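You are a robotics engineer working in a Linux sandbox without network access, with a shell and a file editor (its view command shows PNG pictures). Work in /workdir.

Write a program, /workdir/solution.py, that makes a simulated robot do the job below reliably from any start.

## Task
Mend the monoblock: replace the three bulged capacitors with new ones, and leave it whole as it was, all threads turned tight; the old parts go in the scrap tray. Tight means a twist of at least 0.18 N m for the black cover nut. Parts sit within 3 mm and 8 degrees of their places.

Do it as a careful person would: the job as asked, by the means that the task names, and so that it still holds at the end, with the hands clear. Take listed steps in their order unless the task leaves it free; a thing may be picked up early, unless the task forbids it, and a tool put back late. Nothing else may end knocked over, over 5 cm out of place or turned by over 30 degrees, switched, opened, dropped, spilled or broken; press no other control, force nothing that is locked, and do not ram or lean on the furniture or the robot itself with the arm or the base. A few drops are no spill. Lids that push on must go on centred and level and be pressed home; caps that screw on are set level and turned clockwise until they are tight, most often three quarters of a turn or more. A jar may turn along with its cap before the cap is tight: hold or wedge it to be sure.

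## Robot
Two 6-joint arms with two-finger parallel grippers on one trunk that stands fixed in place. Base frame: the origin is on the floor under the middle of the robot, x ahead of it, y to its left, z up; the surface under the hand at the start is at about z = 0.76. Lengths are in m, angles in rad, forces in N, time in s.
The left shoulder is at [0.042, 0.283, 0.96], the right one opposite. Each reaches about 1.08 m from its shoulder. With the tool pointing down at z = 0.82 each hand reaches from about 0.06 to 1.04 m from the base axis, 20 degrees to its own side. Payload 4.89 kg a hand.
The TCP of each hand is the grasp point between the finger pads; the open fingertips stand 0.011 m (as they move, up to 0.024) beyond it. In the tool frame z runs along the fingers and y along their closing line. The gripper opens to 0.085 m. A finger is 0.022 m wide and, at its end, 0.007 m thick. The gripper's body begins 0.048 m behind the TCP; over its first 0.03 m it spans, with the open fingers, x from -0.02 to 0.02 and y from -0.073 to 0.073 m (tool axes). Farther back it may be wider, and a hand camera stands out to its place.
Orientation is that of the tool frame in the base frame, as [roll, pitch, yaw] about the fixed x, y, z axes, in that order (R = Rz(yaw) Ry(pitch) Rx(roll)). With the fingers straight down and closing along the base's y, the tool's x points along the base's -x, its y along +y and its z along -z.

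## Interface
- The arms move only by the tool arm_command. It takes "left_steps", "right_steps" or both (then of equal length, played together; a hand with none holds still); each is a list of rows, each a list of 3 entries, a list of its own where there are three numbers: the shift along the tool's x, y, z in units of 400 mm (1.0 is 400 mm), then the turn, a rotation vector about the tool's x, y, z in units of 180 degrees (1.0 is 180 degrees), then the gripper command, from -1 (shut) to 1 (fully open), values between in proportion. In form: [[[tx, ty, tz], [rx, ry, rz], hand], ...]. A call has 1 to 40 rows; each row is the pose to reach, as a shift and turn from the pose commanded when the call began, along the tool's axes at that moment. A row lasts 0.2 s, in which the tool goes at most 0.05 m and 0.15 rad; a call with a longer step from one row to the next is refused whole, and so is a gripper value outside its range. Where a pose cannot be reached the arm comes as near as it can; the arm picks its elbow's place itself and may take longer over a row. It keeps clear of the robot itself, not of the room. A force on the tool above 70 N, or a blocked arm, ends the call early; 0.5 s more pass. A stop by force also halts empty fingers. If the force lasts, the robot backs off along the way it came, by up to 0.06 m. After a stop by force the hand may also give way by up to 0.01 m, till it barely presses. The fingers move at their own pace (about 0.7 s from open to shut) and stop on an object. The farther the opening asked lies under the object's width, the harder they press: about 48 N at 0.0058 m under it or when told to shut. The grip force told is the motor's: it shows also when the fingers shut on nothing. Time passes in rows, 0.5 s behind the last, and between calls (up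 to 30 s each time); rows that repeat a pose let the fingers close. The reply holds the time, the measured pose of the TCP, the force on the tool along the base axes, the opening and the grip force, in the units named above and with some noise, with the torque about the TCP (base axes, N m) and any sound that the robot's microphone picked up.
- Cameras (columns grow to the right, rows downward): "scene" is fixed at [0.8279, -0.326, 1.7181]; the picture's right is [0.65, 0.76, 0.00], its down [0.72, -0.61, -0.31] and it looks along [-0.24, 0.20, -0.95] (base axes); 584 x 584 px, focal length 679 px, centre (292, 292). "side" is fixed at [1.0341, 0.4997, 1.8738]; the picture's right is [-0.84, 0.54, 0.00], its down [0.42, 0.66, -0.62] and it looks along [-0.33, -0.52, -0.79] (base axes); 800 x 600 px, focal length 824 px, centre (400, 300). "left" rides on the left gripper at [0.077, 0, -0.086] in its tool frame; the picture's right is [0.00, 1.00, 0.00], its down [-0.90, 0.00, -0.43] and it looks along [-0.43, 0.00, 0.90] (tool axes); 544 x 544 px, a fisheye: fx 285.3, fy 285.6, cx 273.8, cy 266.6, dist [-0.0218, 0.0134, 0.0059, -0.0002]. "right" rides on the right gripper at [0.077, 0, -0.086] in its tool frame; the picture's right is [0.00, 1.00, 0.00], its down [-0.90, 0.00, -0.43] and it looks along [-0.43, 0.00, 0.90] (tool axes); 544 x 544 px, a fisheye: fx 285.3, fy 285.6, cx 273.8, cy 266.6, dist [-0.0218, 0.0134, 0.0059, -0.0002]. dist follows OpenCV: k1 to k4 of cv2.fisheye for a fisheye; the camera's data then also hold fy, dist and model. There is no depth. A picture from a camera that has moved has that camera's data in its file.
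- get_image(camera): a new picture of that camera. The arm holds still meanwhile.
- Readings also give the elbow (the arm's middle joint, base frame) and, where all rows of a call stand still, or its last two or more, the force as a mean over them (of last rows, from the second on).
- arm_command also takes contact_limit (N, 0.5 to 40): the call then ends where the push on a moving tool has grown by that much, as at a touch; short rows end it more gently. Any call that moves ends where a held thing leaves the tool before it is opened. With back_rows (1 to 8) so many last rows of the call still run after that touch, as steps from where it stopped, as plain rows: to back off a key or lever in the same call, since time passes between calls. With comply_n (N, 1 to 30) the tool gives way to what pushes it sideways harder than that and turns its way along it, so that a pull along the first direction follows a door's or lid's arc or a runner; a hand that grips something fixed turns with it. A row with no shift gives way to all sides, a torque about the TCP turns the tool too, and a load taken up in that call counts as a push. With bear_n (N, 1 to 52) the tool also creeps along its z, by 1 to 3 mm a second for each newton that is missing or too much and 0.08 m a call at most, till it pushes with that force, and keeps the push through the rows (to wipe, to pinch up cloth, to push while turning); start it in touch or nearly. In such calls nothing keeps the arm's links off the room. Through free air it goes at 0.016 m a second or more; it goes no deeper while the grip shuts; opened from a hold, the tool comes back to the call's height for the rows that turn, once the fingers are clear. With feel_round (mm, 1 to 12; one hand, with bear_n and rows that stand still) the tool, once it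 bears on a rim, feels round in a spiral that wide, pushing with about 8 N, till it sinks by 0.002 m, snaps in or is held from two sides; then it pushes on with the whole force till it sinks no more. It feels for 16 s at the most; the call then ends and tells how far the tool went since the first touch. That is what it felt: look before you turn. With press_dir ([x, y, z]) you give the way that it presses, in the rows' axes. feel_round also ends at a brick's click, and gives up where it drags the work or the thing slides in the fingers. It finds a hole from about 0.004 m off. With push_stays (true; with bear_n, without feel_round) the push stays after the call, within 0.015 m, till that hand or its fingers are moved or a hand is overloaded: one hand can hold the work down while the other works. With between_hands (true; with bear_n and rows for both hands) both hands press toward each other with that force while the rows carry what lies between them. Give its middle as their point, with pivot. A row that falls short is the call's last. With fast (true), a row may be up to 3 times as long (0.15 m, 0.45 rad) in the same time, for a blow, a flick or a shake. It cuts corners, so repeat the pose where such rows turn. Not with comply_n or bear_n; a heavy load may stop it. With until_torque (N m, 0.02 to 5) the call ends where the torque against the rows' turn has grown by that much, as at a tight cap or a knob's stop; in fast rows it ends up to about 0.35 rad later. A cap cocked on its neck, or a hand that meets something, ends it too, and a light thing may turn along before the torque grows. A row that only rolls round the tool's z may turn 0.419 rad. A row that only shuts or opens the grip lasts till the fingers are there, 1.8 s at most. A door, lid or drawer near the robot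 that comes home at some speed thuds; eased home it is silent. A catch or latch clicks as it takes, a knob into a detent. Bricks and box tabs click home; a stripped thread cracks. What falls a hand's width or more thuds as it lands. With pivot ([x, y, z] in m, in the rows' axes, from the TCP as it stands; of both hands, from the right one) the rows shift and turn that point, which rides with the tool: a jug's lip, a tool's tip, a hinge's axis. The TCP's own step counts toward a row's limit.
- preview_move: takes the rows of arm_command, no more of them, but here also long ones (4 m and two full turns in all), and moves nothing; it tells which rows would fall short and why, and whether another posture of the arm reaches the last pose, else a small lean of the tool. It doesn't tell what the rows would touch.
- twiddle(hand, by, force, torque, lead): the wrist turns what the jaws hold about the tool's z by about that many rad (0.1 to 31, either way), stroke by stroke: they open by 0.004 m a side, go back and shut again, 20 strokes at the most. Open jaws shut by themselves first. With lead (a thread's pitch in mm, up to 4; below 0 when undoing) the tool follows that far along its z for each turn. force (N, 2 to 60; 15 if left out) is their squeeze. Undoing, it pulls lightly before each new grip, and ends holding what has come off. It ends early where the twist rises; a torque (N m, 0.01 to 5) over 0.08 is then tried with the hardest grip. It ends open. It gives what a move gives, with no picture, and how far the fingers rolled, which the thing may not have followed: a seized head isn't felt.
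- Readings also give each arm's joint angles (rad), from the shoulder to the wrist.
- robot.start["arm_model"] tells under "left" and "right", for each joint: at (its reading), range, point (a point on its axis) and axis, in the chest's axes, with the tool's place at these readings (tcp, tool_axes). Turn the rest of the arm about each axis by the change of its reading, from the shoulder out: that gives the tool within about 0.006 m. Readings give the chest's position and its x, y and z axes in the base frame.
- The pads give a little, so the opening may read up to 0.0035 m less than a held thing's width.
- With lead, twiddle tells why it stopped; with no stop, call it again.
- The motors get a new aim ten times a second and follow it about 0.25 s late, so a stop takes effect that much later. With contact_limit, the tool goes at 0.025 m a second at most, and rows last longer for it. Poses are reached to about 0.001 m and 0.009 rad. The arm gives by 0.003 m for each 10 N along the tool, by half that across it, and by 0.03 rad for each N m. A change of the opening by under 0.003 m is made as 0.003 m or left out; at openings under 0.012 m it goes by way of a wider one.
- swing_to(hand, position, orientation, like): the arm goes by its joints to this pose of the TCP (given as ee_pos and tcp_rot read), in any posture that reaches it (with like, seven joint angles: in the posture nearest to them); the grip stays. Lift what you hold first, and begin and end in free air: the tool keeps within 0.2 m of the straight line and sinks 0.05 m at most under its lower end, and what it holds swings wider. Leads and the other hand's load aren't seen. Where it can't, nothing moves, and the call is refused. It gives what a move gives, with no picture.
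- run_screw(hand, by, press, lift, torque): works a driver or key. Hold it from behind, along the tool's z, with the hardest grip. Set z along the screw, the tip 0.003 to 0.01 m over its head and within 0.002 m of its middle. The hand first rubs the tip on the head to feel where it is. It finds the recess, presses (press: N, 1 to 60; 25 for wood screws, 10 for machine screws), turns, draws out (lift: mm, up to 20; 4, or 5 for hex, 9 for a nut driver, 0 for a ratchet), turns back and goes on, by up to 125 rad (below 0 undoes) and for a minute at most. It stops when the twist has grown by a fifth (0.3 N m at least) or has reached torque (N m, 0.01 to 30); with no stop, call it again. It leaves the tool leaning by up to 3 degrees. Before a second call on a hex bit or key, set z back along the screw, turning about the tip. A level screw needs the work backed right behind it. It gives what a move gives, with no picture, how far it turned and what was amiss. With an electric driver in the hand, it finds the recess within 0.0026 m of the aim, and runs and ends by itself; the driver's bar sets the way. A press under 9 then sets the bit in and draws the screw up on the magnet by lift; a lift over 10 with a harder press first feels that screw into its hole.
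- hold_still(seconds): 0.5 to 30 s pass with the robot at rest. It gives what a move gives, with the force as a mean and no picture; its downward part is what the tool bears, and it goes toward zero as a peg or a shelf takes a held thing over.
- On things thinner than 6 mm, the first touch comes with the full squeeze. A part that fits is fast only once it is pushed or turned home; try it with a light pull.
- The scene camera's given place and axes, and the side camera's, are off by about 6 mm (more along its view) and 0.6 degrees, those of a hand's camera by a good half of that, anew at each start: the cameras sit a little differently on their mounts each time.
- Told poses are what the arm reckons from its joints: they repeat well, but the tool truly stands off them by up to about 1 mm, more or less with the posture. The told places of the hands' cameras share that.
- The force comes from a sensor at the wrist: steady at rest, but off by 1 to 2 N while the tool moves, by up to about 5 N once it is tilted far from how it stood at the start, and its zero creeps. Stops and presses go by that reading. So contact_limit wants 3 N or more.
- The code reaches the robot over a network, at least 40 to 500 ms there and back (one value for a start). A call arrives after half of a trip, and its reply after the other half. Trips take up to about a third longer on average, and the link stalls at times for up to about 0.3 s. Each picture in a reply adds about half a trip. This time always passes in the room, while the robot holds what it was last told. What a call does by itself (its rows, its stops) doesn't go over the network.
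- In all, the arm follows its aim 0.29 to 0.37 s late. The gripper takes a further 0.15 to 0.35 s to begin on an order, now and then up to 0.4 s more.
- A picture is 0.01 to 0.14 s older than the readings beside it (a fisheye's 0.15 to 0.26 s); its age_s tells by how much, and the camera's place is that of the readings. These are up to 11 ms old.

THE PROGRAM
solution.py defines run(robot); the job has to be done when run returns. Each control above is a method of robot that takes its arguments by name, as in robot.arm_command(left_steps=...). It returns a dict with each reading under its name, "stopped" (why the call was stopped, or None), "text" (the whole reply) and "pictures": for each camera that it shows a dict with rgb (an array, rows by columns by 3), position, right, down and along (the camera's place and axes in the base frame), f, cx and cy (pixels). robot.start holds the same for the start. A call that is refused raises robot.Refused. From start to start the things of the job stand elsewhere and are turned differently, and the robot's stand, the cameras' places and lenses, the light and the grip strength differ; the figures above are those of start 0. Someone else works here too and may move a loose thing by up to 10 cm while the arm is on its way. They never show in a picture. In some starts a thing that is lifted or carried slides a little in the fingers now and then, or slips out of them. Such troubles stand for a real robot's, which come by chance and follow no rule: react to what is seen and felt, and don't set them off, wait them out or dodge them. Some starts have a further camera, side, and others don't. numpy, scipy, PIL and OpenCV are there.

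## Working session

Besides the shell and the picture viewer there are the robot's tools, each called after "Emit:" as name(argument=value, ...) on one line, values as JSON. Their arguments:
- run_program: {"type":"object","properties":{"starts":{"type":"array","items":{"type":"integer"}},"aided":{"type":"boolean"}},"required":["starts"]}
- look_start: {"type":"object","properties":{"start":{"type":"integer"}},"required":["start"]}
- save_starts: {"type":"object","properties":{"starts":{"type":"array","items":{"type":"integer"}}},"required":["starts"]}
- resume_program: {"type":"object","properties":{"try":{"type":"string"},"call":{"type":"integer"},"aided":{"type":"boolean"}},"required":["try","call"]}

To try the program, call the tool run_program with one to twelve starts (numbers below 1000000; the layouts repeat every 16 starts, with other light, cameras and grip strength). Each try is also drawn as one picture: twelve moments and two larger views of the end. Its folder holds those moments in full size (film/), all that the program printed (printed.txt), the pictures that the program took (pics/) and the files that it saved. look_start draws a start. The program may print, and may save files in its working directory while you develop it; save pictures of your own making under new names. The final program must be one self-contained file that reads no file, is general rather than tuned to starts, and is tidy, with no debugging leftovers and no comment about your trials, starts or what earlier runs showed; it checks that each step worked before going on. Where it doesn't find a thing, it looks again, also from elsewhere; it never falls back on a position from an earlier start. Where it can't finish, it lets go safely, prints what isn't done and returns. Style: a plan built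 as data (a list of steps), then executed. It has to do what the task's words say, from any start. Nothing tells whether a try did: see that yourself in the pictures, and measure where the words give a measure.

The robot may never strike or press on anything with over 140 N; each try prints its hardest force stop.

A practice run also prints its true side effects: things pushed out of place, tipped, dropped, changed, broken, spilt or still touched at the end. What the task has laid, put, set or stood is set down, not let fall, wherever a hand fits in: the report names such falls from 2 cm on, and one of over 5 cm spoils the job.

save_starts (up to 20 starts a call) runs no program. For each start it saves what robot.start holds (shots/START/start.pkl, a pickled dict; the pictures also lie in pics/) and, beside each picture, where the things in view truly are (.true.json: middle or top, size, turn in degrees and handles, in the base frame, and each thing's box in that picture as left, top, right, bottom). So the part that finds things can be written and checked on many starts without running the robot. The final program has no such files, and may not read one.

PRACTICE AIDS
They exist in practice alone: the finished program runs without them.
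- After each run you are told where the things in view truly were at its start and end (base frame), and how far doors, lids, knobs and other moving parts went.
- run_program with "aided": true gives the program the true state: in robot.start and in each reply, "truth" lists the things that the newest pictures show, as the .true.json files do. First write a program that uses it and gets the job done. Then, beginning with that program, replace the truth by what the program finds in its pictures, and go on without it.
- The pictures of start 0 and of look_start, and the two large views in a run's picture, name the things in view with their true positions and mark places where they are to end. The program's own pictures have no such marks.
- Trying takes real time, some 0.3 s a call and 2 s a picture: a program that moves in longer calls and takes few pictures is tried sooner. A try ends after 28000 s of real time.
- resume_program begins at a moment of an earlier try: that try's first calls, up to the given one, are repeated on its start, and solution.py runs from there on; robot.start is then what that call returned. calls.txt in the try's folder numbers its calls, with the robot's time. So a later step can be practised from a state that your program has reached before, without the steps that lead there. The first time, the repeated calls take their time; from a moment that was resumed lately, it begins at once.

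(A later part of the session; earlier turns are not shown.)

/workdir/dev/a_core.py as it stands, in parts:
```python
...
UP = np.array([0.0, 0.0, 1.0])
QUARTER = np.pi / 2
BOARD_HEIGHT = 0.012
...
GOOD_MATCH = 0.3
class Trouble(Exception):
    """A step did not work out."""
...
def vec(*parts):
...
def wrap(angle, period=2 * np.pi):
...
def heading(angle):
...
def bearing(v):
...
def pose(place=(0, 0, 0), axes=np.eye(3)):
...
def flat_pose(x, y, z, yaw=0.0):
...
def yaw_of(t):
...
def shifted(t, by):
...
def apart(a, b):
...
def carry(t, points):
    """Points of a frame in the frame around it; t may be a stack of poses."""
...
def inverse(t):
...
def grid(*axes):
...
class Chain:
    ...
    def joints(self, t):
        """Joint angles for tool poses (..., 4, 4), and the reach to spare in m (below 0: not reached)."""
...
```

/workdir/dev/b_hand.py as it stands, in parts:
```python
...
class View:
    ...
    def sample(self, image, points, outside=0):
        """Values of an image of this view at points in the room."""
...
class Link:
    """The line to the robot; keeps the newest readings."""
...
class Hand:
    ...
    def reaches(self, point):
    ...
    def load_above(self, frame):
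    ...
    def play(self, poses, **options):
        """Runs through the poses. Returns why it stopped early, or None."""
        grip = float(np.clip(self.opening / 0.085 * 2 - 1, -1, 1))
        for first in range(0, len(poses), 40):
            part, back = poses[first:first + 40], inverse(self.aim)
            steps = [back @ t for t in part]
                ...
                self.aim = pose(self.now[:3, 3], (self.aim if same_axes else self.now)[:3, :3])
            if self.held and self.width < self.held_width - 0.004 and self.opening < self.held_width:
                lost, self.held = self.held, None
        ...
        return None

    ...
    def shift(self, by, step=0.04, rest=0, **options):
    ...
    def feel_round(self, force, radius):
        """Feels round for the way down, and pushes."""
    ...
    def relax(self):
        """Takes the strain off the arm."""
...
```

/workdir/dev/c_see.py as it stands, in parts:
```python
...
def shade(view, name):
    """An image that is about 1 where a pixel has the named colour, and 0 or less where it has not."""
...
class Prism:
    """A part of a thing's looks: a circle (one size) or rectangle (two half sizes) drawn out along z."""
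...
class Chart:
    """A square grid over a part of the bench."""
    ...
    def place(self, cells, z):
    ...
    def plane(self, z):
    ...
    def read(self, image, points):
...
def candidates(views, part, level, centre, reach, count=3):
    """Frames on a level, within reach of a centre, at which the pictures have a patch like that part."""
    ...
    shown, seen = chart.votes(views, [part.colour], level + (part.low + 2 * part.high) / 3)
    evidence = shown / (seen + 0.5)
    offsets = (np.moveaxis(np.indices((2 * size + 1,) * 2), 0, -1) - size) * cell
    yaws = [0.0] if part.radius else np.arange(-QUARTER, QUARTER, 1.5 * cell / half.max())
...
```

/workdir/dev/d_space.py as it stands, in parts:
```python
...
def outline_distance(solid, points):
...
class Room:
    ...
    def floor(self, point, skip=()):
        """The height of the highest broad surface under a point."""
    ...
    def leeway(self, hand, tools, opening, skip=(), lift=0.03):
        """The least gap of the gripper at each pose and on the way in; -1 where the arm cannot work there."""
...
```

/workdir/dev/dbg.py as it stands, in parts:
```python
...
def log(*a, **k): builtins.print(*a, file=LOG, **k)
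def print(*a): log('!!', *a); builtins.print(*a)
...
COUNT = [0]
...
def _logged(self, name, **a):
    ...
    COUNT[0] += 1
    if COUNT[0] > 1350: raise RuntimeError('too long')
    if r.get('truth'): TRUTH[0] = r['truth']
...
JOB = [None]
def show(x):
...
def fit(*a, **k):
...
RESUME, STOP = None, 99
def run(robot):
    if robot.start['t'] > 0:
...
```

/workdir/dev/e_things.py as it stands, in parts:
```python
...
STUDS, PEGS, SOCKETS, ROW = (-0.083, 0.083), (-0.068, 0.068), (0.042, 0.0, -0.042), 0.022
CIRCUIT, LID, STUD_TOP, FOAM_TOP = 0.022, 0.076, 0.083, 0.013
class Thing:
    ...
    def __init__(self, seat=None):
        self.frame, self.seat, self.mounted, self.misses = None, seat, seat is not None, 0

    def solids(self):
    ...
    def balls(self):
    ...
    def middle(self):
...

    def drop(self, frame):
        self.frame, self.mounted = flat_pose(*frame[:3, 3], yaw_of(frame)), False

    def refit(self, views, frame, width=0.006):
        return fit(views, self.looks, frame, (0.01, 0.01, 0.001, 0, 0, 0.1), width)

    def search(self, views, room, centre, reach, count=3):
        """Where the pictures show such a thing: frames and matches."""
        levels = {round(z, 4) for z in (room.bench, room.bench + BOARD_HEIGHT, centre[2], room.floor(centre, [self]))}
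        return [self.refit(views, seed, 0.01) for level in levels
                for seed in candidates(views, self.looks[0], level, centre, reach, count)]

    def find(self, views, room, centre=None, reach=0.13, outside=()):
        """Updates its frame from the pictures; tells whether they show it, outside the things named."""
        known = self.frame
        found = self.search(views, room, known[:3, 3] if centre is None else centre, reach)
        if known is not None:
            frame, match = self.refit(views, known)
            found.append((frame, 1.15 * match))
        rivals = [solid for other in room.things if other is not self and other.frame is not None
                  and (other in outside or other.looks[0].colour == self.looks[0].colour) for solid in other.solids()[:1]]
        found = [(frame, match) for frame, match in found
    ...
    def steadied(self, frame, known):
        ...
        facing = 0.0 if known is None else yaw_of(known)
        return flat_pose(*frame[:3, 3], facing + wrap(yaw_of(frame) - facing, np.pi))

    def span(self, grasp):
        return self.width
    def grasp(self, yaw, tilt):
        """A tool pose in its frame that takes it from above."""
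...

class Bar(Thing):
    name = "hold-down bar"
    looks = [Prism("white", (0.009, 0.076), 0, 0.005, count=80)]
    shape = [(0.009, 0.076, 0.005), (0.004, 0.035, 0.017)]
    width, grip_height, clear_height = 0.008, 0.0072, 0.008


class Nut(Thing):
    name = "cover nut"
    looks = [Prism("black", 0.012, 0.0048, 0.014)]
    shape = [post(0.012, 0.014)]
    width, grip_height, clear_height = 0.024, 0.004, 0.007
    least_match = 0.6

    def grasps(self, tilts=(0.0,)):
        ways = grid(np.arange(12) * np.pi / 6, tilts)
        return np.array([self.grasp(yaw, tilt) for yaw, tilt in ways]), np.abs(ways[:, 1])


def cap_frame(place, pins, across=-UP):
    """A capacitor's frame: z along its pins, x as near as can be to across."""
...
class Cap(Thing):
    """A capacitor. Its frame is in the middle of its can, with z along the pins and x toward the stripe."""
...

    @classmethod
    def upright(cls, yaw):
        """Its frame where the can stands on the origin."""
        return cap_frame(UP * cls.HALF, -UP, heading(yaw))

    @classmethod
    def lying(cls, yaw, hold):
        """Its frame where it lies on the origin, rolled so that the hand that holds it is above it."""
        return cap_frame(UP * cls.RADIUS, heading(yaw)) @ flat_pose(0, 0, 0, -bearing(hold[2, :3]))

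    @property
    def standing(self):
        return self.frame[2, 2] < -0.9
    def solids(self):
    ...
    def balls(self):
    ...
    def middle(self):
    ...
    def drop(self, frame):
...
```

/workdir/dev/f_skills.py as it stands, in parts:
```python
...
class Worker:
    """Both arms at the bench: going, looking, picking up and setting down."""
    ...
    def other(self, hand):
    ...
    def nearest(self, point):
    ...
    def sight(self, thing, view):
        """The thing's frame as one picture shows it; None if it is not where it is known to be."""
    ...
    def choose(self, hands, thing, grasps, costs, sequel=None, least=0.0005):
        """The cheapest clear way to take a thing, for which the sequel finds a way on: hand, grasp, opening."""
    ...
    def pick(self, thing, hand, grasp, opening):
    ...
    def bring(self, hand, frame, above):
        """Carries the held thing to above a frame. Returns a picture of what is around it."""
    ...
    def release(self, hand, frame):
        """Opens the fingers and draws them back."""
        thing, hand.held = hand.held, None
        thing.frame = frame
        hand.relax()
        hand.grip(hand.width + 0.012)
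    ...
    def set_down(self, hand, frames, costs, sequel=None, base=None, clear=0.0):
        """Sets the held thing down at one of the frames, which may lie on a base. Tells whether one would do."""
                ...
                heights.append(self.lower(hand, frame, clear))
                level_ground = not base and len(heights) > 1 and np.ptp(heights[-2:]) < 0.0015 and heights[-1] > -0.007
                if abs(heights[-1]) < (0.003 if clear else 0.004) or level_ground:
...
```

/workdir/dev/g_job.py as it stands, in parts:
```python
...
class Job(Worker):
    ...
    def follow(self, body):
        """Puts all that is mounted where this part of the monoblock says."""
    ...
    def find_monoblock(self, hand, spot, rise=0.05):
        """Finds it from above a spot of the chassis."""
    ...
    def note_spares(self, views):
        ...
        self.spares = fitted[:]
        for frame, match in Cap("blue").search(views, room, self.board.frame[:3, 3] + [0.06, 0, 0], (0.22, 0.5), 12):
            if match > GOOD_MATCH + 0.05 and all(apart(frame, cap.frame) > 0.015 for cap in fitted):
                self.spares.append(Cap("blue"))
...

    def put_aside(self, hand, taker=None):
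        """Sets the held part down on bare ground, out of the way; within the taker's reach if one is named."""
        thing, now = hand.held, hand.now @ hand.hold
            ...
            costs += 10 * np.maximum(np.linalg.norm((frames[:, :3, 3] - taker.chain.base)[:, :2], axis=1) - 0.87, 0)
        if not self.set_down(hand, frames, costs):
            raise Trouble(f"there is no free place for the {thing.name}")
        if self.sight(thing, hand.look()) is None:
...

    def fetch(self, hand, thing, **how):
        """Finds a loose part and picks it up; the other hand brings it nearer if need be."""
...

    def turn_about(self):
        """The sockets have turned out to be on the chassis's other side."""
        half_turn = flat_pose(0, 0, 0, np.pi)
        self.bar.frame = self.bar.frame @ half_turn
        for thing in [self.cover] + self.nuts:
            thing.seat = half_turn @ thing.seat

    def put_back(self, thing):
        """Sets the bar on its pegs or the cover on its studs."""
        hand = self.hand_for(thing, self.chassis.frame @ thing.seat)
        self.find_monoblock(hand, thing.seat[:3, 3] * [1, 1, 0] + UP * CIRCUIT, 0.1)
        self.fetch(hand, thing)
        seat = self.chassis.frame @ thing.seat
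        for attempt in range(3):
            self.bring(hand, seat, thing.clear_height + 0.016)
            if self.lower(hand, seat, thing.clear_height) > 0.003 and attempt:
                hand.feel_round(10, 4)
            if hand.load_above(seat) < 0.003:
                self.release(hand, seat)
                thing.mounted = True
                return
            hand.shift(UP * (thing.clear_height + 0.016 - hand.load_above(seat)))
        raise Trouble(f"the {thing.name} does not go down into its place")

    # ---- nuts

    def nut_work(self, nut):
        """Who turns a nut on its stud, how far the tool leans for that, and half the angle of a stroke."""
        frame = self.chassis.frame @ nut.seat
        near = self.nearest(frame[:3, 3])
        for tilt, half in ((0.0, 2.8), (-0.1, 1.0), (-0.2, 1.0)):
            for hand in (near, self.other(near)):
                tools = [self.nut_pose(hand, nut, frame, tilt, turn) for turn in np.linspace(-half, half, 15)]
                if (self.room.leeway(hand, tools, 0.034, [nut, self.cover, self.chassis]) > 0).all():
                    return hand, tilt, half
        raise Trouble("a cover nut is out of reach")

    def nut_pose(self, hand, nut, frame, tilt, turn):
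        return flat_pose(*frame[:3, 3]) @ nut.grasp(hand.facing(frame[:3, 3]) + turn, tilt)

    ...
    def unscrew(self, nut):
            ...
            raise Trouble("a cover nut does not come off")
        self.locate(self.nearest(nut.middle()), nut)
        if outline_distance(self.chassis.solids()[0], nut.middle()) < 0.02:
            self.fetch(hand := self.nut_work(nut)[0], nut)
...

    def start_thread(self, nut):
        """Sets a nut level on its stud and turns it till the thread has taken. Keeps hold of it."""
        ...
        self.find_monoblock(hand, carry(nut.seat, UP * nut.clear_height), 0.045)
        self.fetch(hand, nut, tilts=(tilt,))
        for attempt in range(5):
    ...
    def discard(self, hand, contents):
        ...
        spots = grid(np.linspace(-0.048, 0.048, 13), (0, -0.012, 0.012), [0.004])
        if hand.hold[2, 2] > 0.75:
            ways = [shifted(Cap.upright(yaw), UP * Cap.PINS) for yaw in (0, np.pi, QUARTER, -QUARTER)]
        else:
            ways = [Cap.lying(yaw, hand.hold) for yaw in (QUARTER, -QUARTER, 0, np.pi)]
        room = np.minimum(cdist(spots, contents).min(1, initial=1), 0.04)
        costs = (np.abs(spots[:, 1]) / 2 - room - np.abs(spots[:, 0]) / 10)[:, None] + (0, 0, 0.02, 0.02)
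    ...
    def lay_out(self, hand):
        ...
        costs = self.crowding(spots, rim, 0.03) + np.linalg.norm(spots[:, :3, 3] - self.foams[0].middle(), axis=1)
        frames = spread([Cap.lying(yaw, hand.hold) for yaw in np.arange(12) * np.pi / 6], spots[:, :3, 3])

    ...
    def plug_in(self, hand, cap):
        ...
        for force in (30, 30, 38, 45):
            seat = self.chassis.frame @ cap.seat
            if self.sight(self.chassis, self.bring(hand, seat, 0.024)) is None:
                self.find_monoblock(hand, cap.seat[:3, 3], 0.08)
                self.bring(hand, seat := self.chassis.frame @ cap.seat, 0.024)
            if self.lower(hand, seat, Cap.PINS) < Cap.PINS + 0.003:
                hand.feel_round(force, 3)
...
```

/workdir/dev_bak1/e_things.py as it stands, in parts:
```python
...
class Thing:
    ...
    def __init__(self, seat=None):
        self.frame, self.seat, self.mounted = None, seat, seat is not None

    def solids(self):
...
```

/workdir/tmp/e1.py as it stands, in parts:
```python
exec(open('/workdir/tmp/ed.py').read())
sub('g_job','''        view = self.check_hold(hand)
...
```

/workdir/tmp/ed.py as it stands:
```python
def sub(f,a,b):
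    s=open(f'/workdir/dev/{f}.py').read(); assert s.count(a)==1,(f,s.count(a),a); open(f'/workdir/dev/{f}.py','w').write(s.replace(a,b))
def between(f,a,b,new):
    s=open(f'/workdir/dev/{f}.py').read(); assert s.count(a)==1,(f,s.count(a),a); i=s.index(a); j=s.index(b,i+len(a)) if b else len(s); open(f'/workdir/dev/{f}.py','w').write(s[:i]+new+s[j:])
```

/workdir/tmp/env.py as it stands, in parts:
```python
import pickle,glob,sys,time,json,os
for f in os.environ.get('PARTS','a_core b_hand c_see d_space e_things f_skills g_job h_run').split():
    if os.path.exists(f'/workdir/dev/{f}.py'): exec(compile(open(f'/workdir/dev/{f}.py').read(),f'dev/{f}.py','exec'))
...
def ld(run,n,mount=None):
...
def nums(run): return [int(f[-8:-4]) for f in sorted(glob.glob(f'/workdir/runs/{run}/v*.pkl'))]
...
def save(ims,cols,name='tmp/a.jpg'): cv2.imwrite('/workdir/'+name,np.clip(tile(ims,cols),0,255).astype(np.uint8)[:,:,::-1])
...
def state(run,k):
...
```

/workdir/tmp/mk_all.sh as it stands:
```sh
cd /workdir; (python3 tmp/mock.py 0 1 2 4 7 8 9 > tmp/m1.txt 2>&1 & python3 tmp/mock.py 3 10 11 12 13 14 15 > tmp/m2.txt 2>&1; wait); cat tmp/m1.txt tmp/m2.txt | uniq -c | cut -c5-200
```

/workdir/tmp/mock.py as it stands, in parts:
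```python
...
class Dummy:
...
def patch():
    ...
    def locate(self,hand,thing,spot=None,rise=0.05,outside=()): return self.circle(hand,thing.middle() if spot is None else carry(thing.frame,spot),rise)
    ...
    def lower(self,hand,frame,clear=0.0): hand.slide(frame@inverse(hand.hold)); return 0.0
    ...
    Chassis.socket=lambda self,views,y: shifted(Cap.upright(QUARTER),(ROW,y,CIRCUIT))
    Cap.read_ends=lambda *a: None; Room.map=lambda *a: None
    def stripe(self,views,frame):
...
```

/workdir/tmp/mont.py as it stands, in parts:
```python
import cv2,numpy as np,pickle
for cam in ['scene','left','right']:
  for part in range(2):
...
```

View /workdir/tmp/a.jpg

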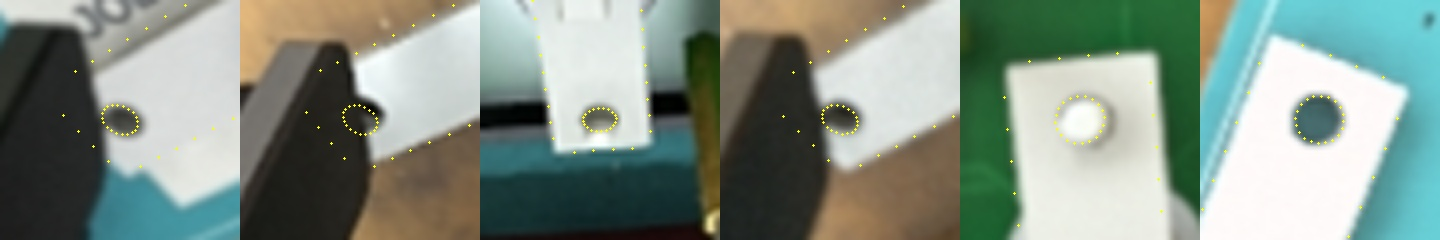

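```bash
cd /workdir; python3 - <<'E'
exec(open('/workdir/tmp/ed.py').read())
between('e_things','class Bar(Thing):','class Nut(Thing)','''class Bar(Thing):
    name = "hold-down bar"
    looks = [Prism("white", (0.009, 0.076), 0, 0.005, count=80)] + [Prism("white", 0.003, 0.005, y=y, hole=True, count=20) for y in PEGS]
    shape = [(0.009, 0.076, 0.005), (0.004, 0.035, 0.017)]
    width, grip_height, clear_height = 0.008, 0.0072, 0.008

    def refit(self, views, frame, width=0.006, askew=False):
        """The written note is as white as the bar, but not as plain."""
        frame, match = super().refit(views, frame, width, askew)
        points = carry(frame, grid(np.linspace(-0.0065, 0.0065, 7), np.linspace(-0.06, 0.06, 60), [0.005]))
        white = np.concatenate([view.sample(shade(view, "white"), points)[view.sample(view.usable, points) > 0] for view in views] + [[1]])
        return frame, match * max(0.0, 1 - 6 * np.mean(white < 0.5 * np.median(white)))

    def grasps(self):
        ways = grid((QUARTER, -QUARTER), np.arange(-4, 5) / 10, (0, 0.02, -0.02))
        return np.array([shifted(self.grasp(yaw, tilt), (0, y, 0)) for yaw, tilt, y in ways]), np.abs(ways) @ (0, 3, 30)


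''')
between('e_things','''    def drop(self, frame):
        self.frame, self.mounted = flat_pose''','''    def find(self''','''    def drop(self, frame):
        self.frame, self.mounted, self.fallen = flat_pose(*frame[:3, 3], yaw_of(frame)), False, True

    def refit(self, views, frame, width=0.006, askew=False):
        return fit(views, self.looks, frame, (0.01, 0.01, 0.012, 0.3, 0.3, 0.1) if askew else (0.01, 0.01, 0.001, 0, 0, 0.1), width)

    def search(self, views, room, centre, reach, count=4):
        """Where the pictures show such a thing: frames and matches. What has fallen may lie askew on anything."""
        board = room.bench + BOARD_HEIGHT
        levels = {round(z, 4) for z in (room.bench, board, centre[2], room.floor(centre, [self]))}
        found = [self.refit(views, seed, 0.01) for level in levels
                 for seed in candidates(views, self.looks[0], level, centre, reach, count)]
        for level in board + np.arange(0, 0.09, 0.015) if self.fallen else ():
            for seed in candidates(views, self.looks[0], level, centre, reach, count):
                frame, match = self.refit(views, self.refit(views, seed, 0.012, True)[0], 0.005, True)
                if frame[2, 2] > 0.998:
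                    frame, match = self.refit(views, flat_pose(*frame[:3, 3], yaw_of(frame)), 0.003)
                found.append((frame, 0.9 * match * (room.bench - 0.002 < frame[2, 3] < board + 0.1)))
        return found

''')
sub('e_things','''self.frame, self.seat, self.mounted, self.misses = None, seat, seat is not None, 0''','''self.frame, self.seat, self.mounted = None, seat, seat is not None
        self.fallen, self.misses = False, 0''')
between('e_things','''        return flat_pose(*frame[:3, 3], facing''','''    def span''','''        return frame @ flat_pose(0, 0, 0, np.pi * (abs(wrap(yaw_of(frame) - facing)) > QUARTER))

''')
sub('e_things','''    def drop(self, frame):
        self.frame, self.mounted = frame, False
''','''    def drop(self, frame):
        self.frame, self.mounted = frame, False
''')
E
cat > tmp/t1.py <<'E'
exec(open('/workdir/tmp/env.py').read())
def views(run,step,k):
    n0=[int(l.split()[-3]) for l in open(f'runs/{run}/log.txt') if l.startswith('== step %d '%step)][0]
    return [ld(run,n) for n in [n for n in nums(run) if n>n0][k:k+3]],state(run,step)
for run,step,k in [('019_start2',12,3),('019_start2',12,6),('019_start2',12,9)]+[('020_start%d'%s,st,k) for s in (0,3,4,7,9,10,11,12,14,15) for st,k in ((5,0),(12,3))]:
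    vs,job=views(run,step,k); b=job.bar; b.looks=Bar.looks; out=[]
    for b.fallen in (False,True):
        t0=time.time(); F=b.search(vs,job.room,b.frame[:3,3]+[0.01,0.01,0],0.13); F.sort(key=lambda o:-o[1])
        out.append([('%.2f'%m,round(1000*apart(f,b.frame),1),round(1000*(f[2,3]-b.frame[2,3]),1),round(np.degrees(np.arccos(min(f[2,2],1))))) for f,m in F[:1]+[o for o in F if apart(o[0],b.frame)>0.01][:1]])
    print(run[4:],step,*out,'%.2f'%b.refit(vs,b.frame)[1],'%.1fs'%(time.time()-t0))
E
python3 tmp/t1.py | sed 's/np.float64//g'
```

```text
start2 12 [('0.31', 16.7, (-1.5), 0), ('0.31', 16.7, (-1.5), 0)] [('0.31', 16.7, (-1.5), 0), ('0.31', 16.7, (-1.5), 0)] 0.03 6.1s
start2 12 [('0.17', 11.0, (-1.3), 0), ('0.17', 11.0, (-1.3), 0)] [('0.26', 59.0, (5.9), 62), ('0.26', 59.0, (5.9), 62)] 0.00 6.1s
start2 12 [('0.22', 12.6, (-0.4), 0), ('0.22', 12.6, (-0.4), 0)] [('0.28', 17.5, (-1.0), 17), ('0.28', 17.5, (-1.0), 17)] 0.08 6.2s
start0 5 [('0.24', 229.3, (-32.0), 0), ('0.24', 229.3, (-32.0), 0)] [('0.40', 147.7, (-51.3), 43), ('0.40', 147.7, (-51.3), 43)] 0.19 6.6s
start0 12 [('0.19', 0.1, (1.5), 0), ('0.16', 160.3, (-0.1), 0)] [('0.19', 0.1, (1.5), 0), ('0.19', 87.3, (77.5), 0)] 0.19 5.7s
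start3 5 [('0.29', 0.7, (-0.1), 0), ('0.24', 114.4, (-53.2), 0)] [('0.32', 0.8, (0.5), 12), ('0.26', 198.4, (6.5), 24)] 0.30 6.8s
start3 12 [('0.22', 0.5, (0.7), 0), ('0.13', 158.9, (12.0), 0)] [('0.25', 0.1, (1.2), 6), ('0.23', 223.8, (25.1), 10)] 0.22 5.9s
start4 5 [('0.44', 0.7, (0.1), 0), ('0.38', 115.4, (-53.4), 0)] [('0.44', 0.7, (0.1), 0), ('0.41', 211.2, (14.8), 0)] 0.44 7.1s
start4 12 [('0.29', 2.0, (-0.3), 0), ('0.18', 215.7, (-0.7), 0)] [('0.29', 2.0, (-0.3), 0), ('0.25', 41.3, (-8.3), 55)] 0.29 6.2s
start7 5 [('0.35', 116.8, (-53.2), 0), ('0.35', 116.8, (-53.2), 0)] [('0.39', 114.0, (-57.8), 43), ('0.39', 114.0, (-57.8), 43)] 0.32 6.7s
start7 12 [('0.43', 0.8, (-0.4), 0), ('0.18', 190.4, (0.0), 0)] [('0.43', 0.8, (-0.4), 0), ('0.34', 186.3, (14.8), 32)] 0.42 6.1s
start9 5 [('0.29', 117.8, (-54.0), 0), ('0.29', 117.8, (-54.0), 0)] [('0.39', 149.6, (-52.6), 43), ('0.39', 149.6, (-52.6), 43)] 0.26 6.7s
start9 12 [('0.18', 0.6, (5.3), 0), ('0.08', 147.0, (11.9), 0)] [('0.24', 116.8, (87.1), 13), ('0.24', 116.8, (87.1), 13)] 0.08 5.5s
start10 5 [('0.25', 0.8, (-0.3), 0), ('0.18', 238.0, (-54.2), 0)] [('0.26', 147.8, (-52.0), 43), ('0.26', 147.8, (-52.0), 43)] 0.25 6.6s
start10 12 [('0.23', 0.5, (-1.0), 0), ('0.14', 157.1, (-11.6), 0)] [('0.42', 156.2, (2.5), 47), ('0.42', 156.2, (2.5), 47)] 0.23 5.9s
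start11 5 [('0.42', 0.7, (-1.3), 0), ('0.11', 230.2, (-66.0), 0)] [('0.42', 0.7, (-1.3), 0), ('0.34', 114.9, (-61.0), 48)] 0.42 7.4s
start11 12 [('0.21', 0.5, (-0.6), 0), ('0.10', 209.1, (-11.9), 0)] [('0.21', 0.5, (-0.6), 0), ('0.14', 99.1, (58.2), 30)] 0.21 7.0s
start12 5 [('0.33', 0.8, (0.3), 0), ('0.28', 117.2, (-53.9), 0)] [('0.33', 0.8, (0.3), 0), ('0.29', 112.2, (-50.3), 7)] 0.33 7.7s
start12 12 [('0.19', 140.1, (-2.8), 0), ('0.19', 140.1, (-2.8), 0)] [('0.44', 150.5, (4.3), 49), ('0.44', 150.5, (4.3), 49)] 0.16 6.6s
start14 5 [('0.33', 0.3, (-0.9), 0), ('0.27', 223.2, (-53.9), 0)] [('0.43', 147.3, (-50.8), 43), ('0.43', 147.3, (-50.8), 43)] 0.34 6.8s
start14 12 [('0.25', 0.8, (-1.0), 0), ('0.19', 129.1, (-1.2), 0)] [('0.39', 142.4, (3.8), 47), ('0.39', 142.4, (3.8), 47)] 0.24 6.6s
start15 5 [('0.30', 0.5, (-0.1), 0), ('0.29', 116.8, (-53.1), 0)] [('0.30', 0.5, (-0.1), 0), ('0.29', 116.8, (-53.1), 0)] 0.30 7.0s
start15 12 [('0.50', 0.9, (-0.1), 0), ('0.18', 176.8, (-0.9), 0)] [('0.50', 0.9, (-0.1), 0), ('0.26', 188.0, (68.4), 9)] 0.50 6.3s
```

```bash
cd /workdir; python3 - <<'E'
exec(open('/workdir/tmp/ed.py').read())
between('e_things','''        """The written note is as white''','''    def grasps(self):
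        ways = grid((QUARTER, -QUARTER), np.arange(-4''','''        """The note and the chassis's sides are as white as the bar, but have no holes."""
        frame, match = super().refit(views, frame, width, askew)
        rings, holes = heading(np.arange(12) * np.pi / 6) * vec(0.0012, 0.0025, 0.0047, 0.006)[:, None, None], np.zeros(2)
        for view in views:
            points = carry(frame, (rings + grid([0], PEGS, [0.005])[:, None, None]).reshape(-1, 3))
            inner, outer = np.percentile(view.sample(shade(view, "white"), points).reshape(2, 2, -1), 12, axis=2).T
            holes = np.maximum(holes, (outer - inner) * view.sample(view.usable, points).reshape(2, -1).all(1))
        self.holes = holes
        return frame, match * (1.0 if self.mounted else np.clip(holes / 0.2, 0, 1).mean())

''')
E
cat > tmp/t1.py <<'E'
exec(open('/workdir/tmp/env.py').read())
def views(run,step,k):
    n0=[int(l.split()[-3]) for l in open(f'runs/{run}/log.txt') if l.startswith('== step %d '%step)][0]
    return [ld(run,n) for n in [n for n in nums(run) if n>n0][k:k+3]],state(run,step)
for run,step,k in [('019_start2',12,3),('019_start2',12,6),('019_start2',12,9)]+[('020_start%d'%s,st,k) for s in (0,3,4,7,9,10,11,12,14,15) for st,k in ((5,0),(12,3))]:
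    vs,job=views(run,step,k); b=job.bar; b.looks=Bar.looks; out=[]; b.mounted=False
    for b.fallen in (False,True):
        t0=time.time(); F=b.search(vs,job.room,b.frame[:3,3]+[0.01,0.01,0],0.13); F.sort(key=lambda o:-o[1])
        out.append([('%.2f'%m,round(1000*apart(f,b.frame)),round(1000*(f[2,3]-b.frame[2,3])),round(np.degrees(np.arccos(min(f[2,2],1))))) for f,m in F[:1]+[o for o in F if apart(o[0],b.frame)>0.01][:1]])
    print(run[4:],step,*out,'%.2f'%b.refit(vs,b.frame)[1],b.holes.round(2))
E
python3 tmp/t1.py | sed 's/np.float64//g'
```

```text
start2 12 [('0.17', 12, -2, 0), ('0.17', 12, -2, 0)] [('0.22', 30, 38, 9), ('0.22', 30, 38, 9)] 0.41 [0.82 1.03]
start2 12 [('0.23', 16, -2, 0), ('0.23', 16, -2, 0)] [('0.32', 15, -6, 26), ('0.32', 15, -6, 26)] 0.49 [0.97 1.17]
start2 12 [('0.18', 38, -13, 0), ('0.18', 38, -13, 0)] [('0.18', 38, -13, 0), ('0.18', 38, -13, 0)] 0.43 [0.85 1.  ]
start0 5 [('0.47', 1, 0, 0), ('0.23', 117, -54, 0)] [('0.47', 1, 0, 16), ('0.33', 116, -51, 0)] 0.46 [0.22 0.94]
start0 12 [('0.58', 0, 2, 0), ('0.02', 160, 0, 0)] [('0.59', 1, 3, 5), ('0.12', 96, 91, 13)] 0.58 [1.42 1.44]
start3 5 [('0.54', 1, 0, 0), ('0.32', 114, -53, 0)] [('0.54', 1, 0, 0), ('0.38', 116, -53, 0)] 0.54 [0.35 0.97]
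start3 12 [('0.62', 0, 1, 0), ('0.00', 211, 0, 0)] [('0.65', 0, 1, 6), ('0.11', 202, 41, 4)] 0.62 [1.5 1.5]
start4 5 [('0.60', 1, 0, 0), ('0.31', 115, -53, 0)] [('0.60', 1, 0, 0), ('0.42', 115, -55, 12)] 0.59 [0.38 0.84]
start4 12 [('0.67', 2, 0, 0), ('0.09', 216, -1, 0)] [('0.67', 2, 0, 0), ('0.09', 216, -1, 0)] 0.67 [1.45 1.4 ]
start7 5 [('0.51', 0, 0, 0), ('0.18', 117, -53, 0)] [('0.51', 0, 0, 0), ('0.18', 117, -53, 0)] 0.51 [0.34 0.8 ]
start7 12 [('0.63', 1, 0, 0), ('0.08', 12, -12, 0)] [('0.63', 1, 0, 0), ('0.15', 136, 30, 21)] 0.63 [0.82 1.48]
start9 5 [('0.41', 1, -1, 0), ('0.19', 96, -31, 0)] [('0.41', 1, -1, 0), ('0.34', 116, -50, 4)] 0.41 [0.13 0.69]
start9 12 [('0.53', 1, 5, 0), ('0.03', 147, 12, 0)] [('0.56', 1, 3, 7), ('0.09', 94, 43, 9)] 0.60 [1.32 1.34]
start10 5 [('0.52', 1, 0, 0), ('0.24', 117, -53, 0)] [('0.52', 1, 0, 0), ('0.26', 116, -54, 9)] 0.52 [0.32 0.92]
start10 12 [('0.66', 1, -1, 0), ('0.08', 148, 0, 0)] [('0.66', 1, -1, 0), ('0.34', 136, 29, 27)] 0.66 [1.17 1.12]
start11 5 [('0.51', 1, -1, 0), ('0.22', 118, -54, 0)] [('0.51', 1, -1, 0), ('0.22', 118, -54, 0)] 0.51 [0.38 0.89]
start11 12 [('0.59', 0, -1, 0), ('0.08', 13, -12, 0)] [('0.59', 0, -1, 0), ('0.09', 116, -2, 7)] 0.59 [1.18 1.5 ]
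start12 5 [('0.51', 1, 0, 0), ('0.27', 96, -32, 0)] [('0.51', 1, 0, 0), ('0.33', 112, -50, 7)] 0.51 [0.4  0.73]
start12 12 [('0.71', 0, 0, 0), ('0.06', 143, 0, 0)] [('0.71', 0, 0, 0), ('0.24', 133, 28, 16)] 0.71 [1.38 1.37]
start14 5 [('0.54', 0, -1, 0), ('0.22', 95, -31, 0)] [('0.54', 0, -1, 0), ('0.37', 115, -54, 16)] 0.54 [0.3  0.88]
start14 12 [('0.67', 1, -1, 0), ('0.08', 148, 0, 0)] [('0.67', 1, -1, 0), ('0.36', 137, 27, 17)] 0.66 [1.31 1.4 ]
start15 5 [('0.52', 0, 0, 0), ('0.19', 123, -66, 0)] [('0.52', 0, 0, 0), ('0.30', 115, -51, 4)] 0.52 [0.17 0.72]
start15 12 [('0.72', 1, 0, 0), ('0.09', 116, -12, 0)] [('0.72', 1, 0, 0), ('0.17', 110, 56, 32)] 0.72 [1.07 1.38]
```

```bash
cd /workdir; python3 - <<'E'
exec(open('/workdir/tmp/ed.py').read())
sub('e_things','''        self.holes = holes
        return frame, match * (1.0 if self.mounted else np.clip(holes / 0.2, 0, 1).mean())
''','''        return frame, match * (1.0 if self.mounted else np.clip(holes / 0.2, 0, 1).mean())

    def search(self, views, room, centre, reach, count=4):
        """It is also sought by its two holes."""
        found, level = super().search(views, room, centre, reach, count), room.bench + BOARD_HEIGHT
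        holes = [seed[:3, 3] for seed in candidates(views, self.looks[1], level, centre, reach + PEGS[1], 60)]
        return found + [self.refit(views, flat_pose(*(a + b) / 2, bearing(a - b) + QUARTER), 0.002) for a, b in combinations(holes, 2)
                        if not self.mounted and abs(np.linalg.norm(a - b) - np.ptp(PEGS)) < 0.002]
''')
sub('a_core','import cv2\n','from itertools import combinations\n\nimport cv2\n')
sub('c_see','''    evidence = shown / (seen + 0.5)
''','''    evidence = shown / (seen + 0.5) if part.sign > 0 else 1 - shown / (seen + 0.01)
''')
sub('e_things','''        levels = {round(z, 4) for z in (room.bench, board, centre[2], room.floor(centre, [self]))}
''','''        levels = {centre[2]} if self.mounted else {room.bench, board, room.floor(centre, [self])}
''')
sub('e_things','0.9 * match * (room.bench - 0.002 < frame[2, 3] < board + 0.1)','0.85 * match * (room.bench - 0.002 < frame[2, 3] < board + 0.1 and frame[2, 2] > 0.8)')
E
sed -i 's/,b.holes.round(2))/,"%.1f"%(time.time()-t0))/; s/(0,3,4,7,9,10,11,12,14,15)/(0,9,14)/' tmp/t1.py; python3 tmp/t1.py | sed 's/np.float64//g'
```

```text
start2 12 [('0.17', 12, -2, 0), ('0.17', 12, -2, 0)] [('0.21', 30, 38, 9), ('0.21', 30, 38, 9)] 0.41 7.4
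start2 12 [('0.23', 16, -2, 0), ('0.23', 16, -2, 0)] [('0.30', 15, -6, 26), ('0.30', 15, -6, 26)] 0.49 7.0
start2 12 [('0.18', 38, -13, 0), ('0.18', 38, -13, 0)] [('0.18', 38, -13, 0), ('0.18', 38, -13, 0)] 0.43 7.3
start0 5 [('0.22', 117, -54, 0), ('0.22', 117, -54, 0)] [('0.45', 1, 0, 16), ('0.31', 116, -51, 0)] 0.46 6.9
start0 12 [('0.58', 0, 2, 0), ('0.08', 133, 12, 0)] [('0.58', 0, 2, 0), ('0.11', 96, 91, 13)] 0.58 6.5
start9 5 [('0.19', 96, -31, 0), ('0.19', 96, -31, 0)] [('0.33', 1, -1, 0), ('0.32', 116, -50, 4)] 0.41 6.8
start9 12 [('0.53', 1, 5, 0), ('0.03', 147, 12, 0)] [('0.53', 1, 5, 0), ('0.08', 94, 43, 9)] 0.60 5.9
start14 5 [('0.22', 95, -31, 0), ('0.22', 95, -31, 0)] [('0.46', 0, -1, 0), ('0.35', 115, -54, 16)] 0.54 7.1
start14 12 [('0.67', 1, -1, 0), ('0.17', 91, -1, 0)] [('0.67', 1, -1, 0), ('0.34', 137, 27, 17)] 0.66 6.9
```

```bash
cd /workdir; python3 - <<'E'
exec(open('/workdir/tmp/ed.py').read())
sub('e_things','''        levels = {centre[2]} if self.mounted else {room.bench, board, room.floor(centre, [self])}
''','''        levels = set() if self.mounted else {room.bench, board, room.floor(centre, [self])}
        levels |= set() if self.seat is None else {board + self.seat[2, 3]}
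''')
E
cat > tmp/t2.py <<'E'
exec(open('/workdir/tmp/env.py').read())
def views(run,step,k):
    n0=[int(l.split()[-3]) for l in open(f'runs/{run}/log.txt') if l.startswith('== step %d '%step)][0]
    return [ld(run,n) for n in [n for n in nums(run) if n>n0][k:k+3]],state(run,step)
for k in (3,6,9):
    vs,job=views('019_start2',12,k); b=job.bar; fr=b.refit(vs,b.frame)[0]; H=carry(fr,grid([0],PEGS,[0]))
    C=np.array([s[:3,3] for s in candidates(vs,Bar.looks[1],job.room.bench+0.012,fr[:3,3],0.2,600)])
    d=cdist(H[:,:2],C[:,:2]); print(len(C),d.argmin(1),d.min(1),fr[2,3]-job.room.bench)
    ch=Chart(fr[:3,3],0.1,0.0005); 
ims=[np.clip(v.sample(shade(v,'white'),ch.plane(job.room.bench+0.017))*v.sample(v.usable,ch.plane(job.room.bench+0.017))*150,0,255) for v in vs]
save([np.dstack([i]*3) for i in ims],3)
E
python3 tmp/t2.py
```

```text
600 [565 593] [0.0141 0.0127] 0.011938641298137487
600 [525 302] [0.0001 0.0126] 0.011226201455417195
600 [232 554] [0.0228 0.0129] 0.011681105886908405
```

```bash
cd /workdir; python3 - <<'E'
exec(open('/workdir/tmp/ed.py').read())
sub('c_see','''    evidence = shown / (seen + 0.5) if part.sign > 0 else 1 - shown / (seen + 0.01)
''','''    evidence = shown / (seen + 0.5)
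''')
between('e_things','''        found, level = super().search''','''        return found + [''','''        found, level = super().search(views, room, centre, reach, count), room.bench + BOARD_HEIGHT
        chart, ring = Chart(centre, reach + PEGS[1], 0.001), np.abs(np.hypot(*np.indices((13, 13)) - 6) - 5.3) < 1
        plane = chart.plane(level + 0.005)
        flats = [view.sample(shade(view, "white"), plane) * view.sample(view.usable, plane) for view in views]
        score = np.max([cv2.erode(flat, ring.astype(np.uint8)) - cv2.blur(flat, (4, 4)) for flat in flats], 0)
        holes = chart.place(np.argwhere((score == ndimage.maximum_filter(score, 7)) & (score > 0.3)), level)
''')
sub('e_things','np.ptp(PEGS)) < 0.002]','np.ptp(PEGS)) < 0.003]')
E
python3 tmp/t1.py | sed 's/np.float64//g'
```

```text
start2 12 [('0.41', 1, 0, 0), ('0.17', 12, -2, 0)] [('0.41', 1, 0, 0), ('0.21', 30, 38, 9)] 0.41 7.1
start2 12 [('0.49', 0, -1, 0), ('0.23', 16, -2, 0)] [('0.49', 0, -1, 0), ('0.30', 15, -6, 26)] 0.49 6.9
start2 12 [('0.43', 1, 0, 0), ('0.18', 38, -13, 0)] [('0.43', 1, 0, 0), ('0.18', 38, -13, 0)] 0.43 6.9
start0 5 [('0.49', 0, -1, 0), ('0.22', 117, -54, 0)] [('0.49', 0, -1, 0), ('0.31', 116, -51, 0)] 0.46 6.7
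start0 12 [('0.58', 0, 2, 0), ('0.01', 160, 0, 0)] [('0.58', 0, 2, 0), ('0.11', 96, 91, 13)] 0.58 6.5
start9 5 [('0.41', 1, -1, 0), ('0.19', 96, -31, 0)] [('0.41', 1, -1, 0), ('0.32', 116, -50, 4)] 0.41 7.1
start9 12 [('0.53', 1, 5, 0), ('0.03', 147, 12, 0)] [('0.53', 1, 5, 0), ('0.08', 94, 43, 9)] 0.60 6.5
start14 5 [('0.53', 0, -1, 0), ('0.22', 95, -31, 0)] [('0.53', 0, -1, 0), ('0.35', 115, -54, 16)] 0.54 7.2
start14 12 [('0.67', 1, -1, 0), ('0.08', 148, 0, 0)] [('0.67', 1, -1, 0), ('0.34', 137, 27, 17)] 0.66 7.2
```

```bash
cd /workdir; cat > tmp/e2.py <<'E'
exec(open('/workdir/tmp/ed.py').read())
sub('b_hand','''            if self.held and self.width < self.held_width - 0.004 and self.opening < self.held_width:''',
 '''            if self.held and (self.width < self.held_width - 0.004 or "left the tool" in reply["text"]):''')
sub('f_skills','''        thing.frame = frame
        hand.relax()''','''        thing.frame, thing.fallen = frame, False
        hand.relax()''')
sub('f_skills','level_ground = not base and len','level_ground = not clear and len')
between('e_things','''    def grasps(self, tilts=(0.0,)):''','''def cap_frame''','''    def grasps(self, tilts=np.arange(-4, 5) * 0.15):
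        ways = grid(np.arange(24) * np.pi / 12, tilts)
        return np.array([self.grasp(yaw, tilt) for yaw, tilt in ways]), np.abs(ways[:, 1])


''')
between('e_things','''    @classmethod
    def lying''','''    @property
    def standing''','''    @classmethod
    def resting(cls, yaw, hold):
        """Its frame on the origin, with the hand that holds it above: on its side, or on its pins if held by the top."""
        if hold[2, 2] > 0.75:
            return shifted(cls.upright(yaw + QUARTER), UP * cls.PINS)
        return cap_frame(UP * cls.RADIUS, heading(yaw)) @ flat_pose(0, 0, 0, -bearing(hold[2, :3]))

''')
between('g_job','''        if hand.hold[2, 2] > 0.75:
            ways =''','''        room = np.minimum''','''        ways = [Cap.resting(yaw, hand.hold) for yaw in (QUARTER, -QUARTER, 0, np.pi)]
''')
sub('g_job','Cap.lying(yaw, hand.hold) for yaw in np.arange(12)','Cap.resting(yaw, hand.hold) for yaw in np.arange(12)')
sub('g_job','''        for frame, match in Cap("blue").search(views, room, self.board.frame[:3, 3] + [0.06, 0, 0], (0.22, 0.5), 12):
            if match > GOOD_MATCH + 0.05 and all''','''        for frame, match in Cap("blue").search(views, room, self.board.frame[:3, 3] + [0.06, 0, 0], (0.22, 0.5), 12):
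            if match > GOOD_MATCH and len(self.spares) < len(SOCKETS) and all''')
sub('g_job','''    def put_aside(self, hand, taker=None):
        """Sets the held part down on bare ground, out of the way; within the taker's reach if one is named."""''','''    def put_aside(self, hand, taker=None, handy=None):
        """Sets the held part down on bare ground, out of the way; where it is handy for the taker if one is named."""''')
sub('g_job','''        if not self.set_down(hand, frames, costs):
            raise Trouble(f"there is no free place for the {thing.name}")''','''        if not self.set_down(hand, frames, costs, handy):
            raise Trouble(f"there is no free place for the {thing.name}")''')
between('g_job','''    def fetch(self''','''    def turn_about''','''    def lies_clear(self, thing):
        """Whether a part lies flat on the board or the bench, off the monoblock."""
        gap = outline_distance(self.chassis.solids()[0], carry(thing.frame, thing.balls()[:, :3])).min()
        return gap > 0 and thing.frame[2, 2] > 0.995 and thing.frame[2, 3] < self.room.bench + BOARD_HEIGHT + 0.004

    def grab(self, hands, thing):
        """Picks a part up in whatever way there is. Returns the hand."""
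        if not (way := self.choose(hands, thing, *thing.grasps()) or self.choose(hands, thing, *thing.grasps(), least=-0.003)):
            raise Trouble(f"the {thing.name} lies where the hands cannot take it")
        self.pick(thing, *way)
        return way[0]

    def clear_away(self, thing):
        """Finds a loose part, and moves it to bare ground unless it lies there."""
        self.locate(self.nearest(thing.middle()), thing, rise=0.06)
        if not self.lies_clear(thing):
            self.put_aside(self.grab([self.other(self.fitter), self.fitter], thing))

    def fetch(self, hands, thing, grasps, costs, sequel=lambda hand, grasp: True):
        """Picks a loose part up in one of these ways, after moving it to a handier place if need be. Returns the hand."""
        def handy(frame):
            gaps = self.room.leeway(hands[0], frame @ grasps, thing.width + 0.013, lift=thing.clear_height + 0.02)
            return any(sequel(hands[0], grasp) for grasp in grasps[gaps > 0.004])

        for _ in range(3):
            self.locate(hands[0] if hands[0].reaches(thing.middle()) else self.nearest(thing.middle()), thing)
            if self.lies_clear(thing) and (way := self.choose(hands, thing, grasps, costs, sequel)):
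                self.pick(thing, *way)
                return way[0]
            self.put_aside(self.grab([hands[0], self.other(hands[0])], thing), hands[0], handy)
        raise Trouble(f"the {thing.name} cannot be gripped the right way")

    def hands_for(self, thing, frame):
        """Both hands, the one first that can best work with a part at a frame."""
        grasps, costs = thing.grasps()
        for limit in np.unique(costs):
            for hand in (self.other(self.fitter), self.fitter):
                if (hand.chain.joints(pose(UP * (thing.clear_height + 0.03)) @ frame @ grasps[costs <= limit])[1] > 0.004).any():
                    return hand, self.other(hand)
        raise Trouble(f"the {thing.name} is out of reach")

    def take_off(self, thing):
        """Lifts the cover or the bar off the monoblock."""
        if not thing.mounted:
            return self.clear_away(thing)
        self.locate(self.hands_for(thing, thing.frame)[0], thing, rise=0.06)
        if thing is self.bar and self.chassis.frame[:3, 0] @ (thing.middle() - self.find_chassis()) < 0:
            self.turn_about()
        self.follow(thing)
        self.put_aside(self.grab(self.hands_for(thing, thing.frame), thing))

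''')
sub('g_job','''        self.locate(self.hands_for(thing, thing.frame)[0], thing, rise=0.06)
        if thing is self.bar and self.chassis.frame[:3, 0] @ (thing.middle() - self.find_chassis()) < 0:
            self.turn_about()
        self.follow(thing)
''','''        views = self.find_monoblock(self.hands_for(thing, thing.frame)[0], carry(thing.seat, UP * thing.looks[0].high), 0.06)
        if thing is self.bar:
            if not self.bar.find(views, self.room, reach=0.06):
                raise Trouble("the hold-down bar is not to be seen")
            if carry(inverse(self.chassis.frame), self.bar.middle())[0] < 0:
                self.turn_about()
''')
between('g_job','''    def turn_about''','''    # ---- nuts''','''    def turn_about(self):
        """The sockets have turned out to be on the chassis's other side."""
        half_turn = flat_pose(0, 0, 0, np.pi)
        self.chassis.frame = self.chassis.frame @ half_turn
        for thing in [self.cover] + self.nuts:
            thing.seat = half_turn @ thing.seat
        self.follow(self.chassis)

    def bring_to_seat(self, hand, above):
        """Carries the held part to above its seat, following the monoblock if that has moved. Returns the seat's frame."""
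        thing = hand.held
        view = self.bring(hand, self.chassis.frame @ thing.seat, above)
        if thing is not self.cover and self.sight(self.chassis, view) is None:
            self.find_monoblock(hand, thing.seat[:3, 3], 0.08)
            self.bring(hand, self.chassis.frame @ thing.seat, above)
        return self.chassis.frame @ thing.seat

    def put_back(self, thing):
        """Sets the bar on its pegs or the cover on its studs."""
        def reaches_seat(hand, grasp):
            return self.room.leeway(hand, self.chassis.frame @ thing.seat @ grasp, thing.width + 0.012, [thing], above)[0] > 0

        if thing.fallen:
            self.clear_away(thing)
        above, spot = thing.clear_height + 0.016, thing.seat[:3, 3] * [1, 1, 0] + UP * CIRCUIT
        self.find_monoblock(self.hands_for(thing, self.chassis.frame @ thing.seat)[0], spot, 0.1)
        hand = self.fetch(self.hands_for(thing, self.chassis.frame @ thing.seat), thing, *thing.grasps(), reaches_seat)
        for attempt in range(3):
            seat = self.bring_to_seat(hand, above)
            if 0.003 < self.lower(hand, seat, thing.clear_height) < above and attempt:
                hand.feel_round(10, 4)
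            if abs(hand.load_above(seat)) < 0.003:
                self.release(hand, seat)
                thing.mounted = True
                return
            hand.shift(UP * (above - hand.load_above(seat)))
        raise Trouble(f"the {thing.name} does not go down into its place")

''')
between('g_job','''        self.locate(self.nearest(nut.middle()), nut)
''','''    def start_thread''','''        self.clear_away(nut)

''')
sub('g_job','self.fetch(hand, nut, tilts=(tilt,))','self.fetch([hand], nut, *nut.grasps([tilt]))')
between('g_job','''            seat = self.chassis.frame @ cap.seat
            if self.sight(self.chassis, self.bring''','''            if self.lower(hand, seat, Cap.PINS)''','''            seat = self.bring_to_seat(hand, 0.024)
''')
sub('dbg',"def run(robot):",'''DROP = 0
_lift = Worker.lift
FUSE = [None]; DICE = [None]; DROPS = {}
def _lift2(self, hand, thing, *a, **k):
    if DICE[0] is None: DICE[0] = np.random.default_rng(int(abs(hand.link.robot.start['left_joint angles'][1]) * 1e4) + int(thing.frame[0, 3] * 1e5))
    FUSE[0] = int(DICE[0].integers(8, 24)) + max(0, 0 if thing.name != 'cover' else int(DICE[0].integers(0, 14))) if DICE[0].random() < DROP * 0.5 ** DROPS.get(thing.name, 0) else None
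    return _lift(self, hand, thing, *a, **k)
Worker.lift = _lift2
_release = Worker.release
def _release2(self, *a):
    FUSE[0] = None
    return _release(self, *a)
Worker.release = _release2
def _dropping(self, name, **a):
    key = 'left_steps' if 'left_steps' in a else 'right_steps'
    hand = JOB[0] and getattr(JOB[0], key[:-6])
    if name == 'arm_command' and FUSE[0] is not None and hand.held:
        rows = a[key]
        if FUSE[0] >= len(rows) or 'bear_n' in a or a.get('contact_limit') == 40: FUSE[0] = max(FUSE[0] - len(rows), 0)
        else:
            k, FUSE[0] = FUSE[0], None; DROPS[hand.held.name] = DROPS.get(hand.held.name, 0) + 1
            wide = (hand.held_width + 0.012) / 0.085 * 2 - 1
            rows = rows[:k] + [[r[0], r[1], wide] for r in rows[k:k + 3]]
            _logged(self, name, **{key: rows})
            r = _logged(self, name, **{key: [[[0, 0, 0], [0, 0, 0], -1]]})
            log('!! DROPPED', hand.held.name, show(hand.now @ hand.hold)); r['stopped'] = 'dropped'
            return r
    return _logged(self, name, **a)
Link.call = _dropping
def run(robot):''')
sub('dbg','if COUNT[0] > 1350','if COUNT[0] > 1450')
E
python3 tmp/e2.py; python3 - <<'E'
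s=open('/workdir/tmp/mock.py').read()
s=s.replace("    Cap.read_ends=","    Bar.find=lambda *a,**k: True\n    Cap.read_ends=")
open('/workdir/tmp/mock.py','w').write(s)
E
bash tmp/mk_all.sh
```

```text
  1 === start 0 3
  1   done to 16 calls 335 t 754 cpu 12
  1 === start 1 3
  1   done to 16 calls 335 t 743 cpu 11
  1 === start 2 3
  1   done to 16 calls 350 t 771 cpu 11
  1 === start 4 3
  1   done to 16 calls 348 t 750 cpu 11
  1 === start 7 3
  1   done to 16 calls 351 t 793 cpu 11
  1 === start 8 3
  1   done to 16 calls 361 t 798 cpu 13
  1 === start 9 3
  1   done to 16 calls 348 t 773 cpu 13
  1 === start 3 3
  1   done to 16 calls 335 t 737 cpu 12
  1 === start 10 3
  1   done to 16 calls 335 t 732 cpu 11
  1 === start 11 3
  1   done to 16 calls 351 t 792 cpu 8
  1 === start 12 3
  1   done to 16 calls 350 t 792 cpu 12
  1 === start 13 3
  1   done to 16 calls 339 t 768 cpu 12
  1 === start 14 3
  1   done to 16 calls 363 t 797 cpu 13
  1 === start 15 3
  1   done to 16 calls 362 t 808 cpu 13
```

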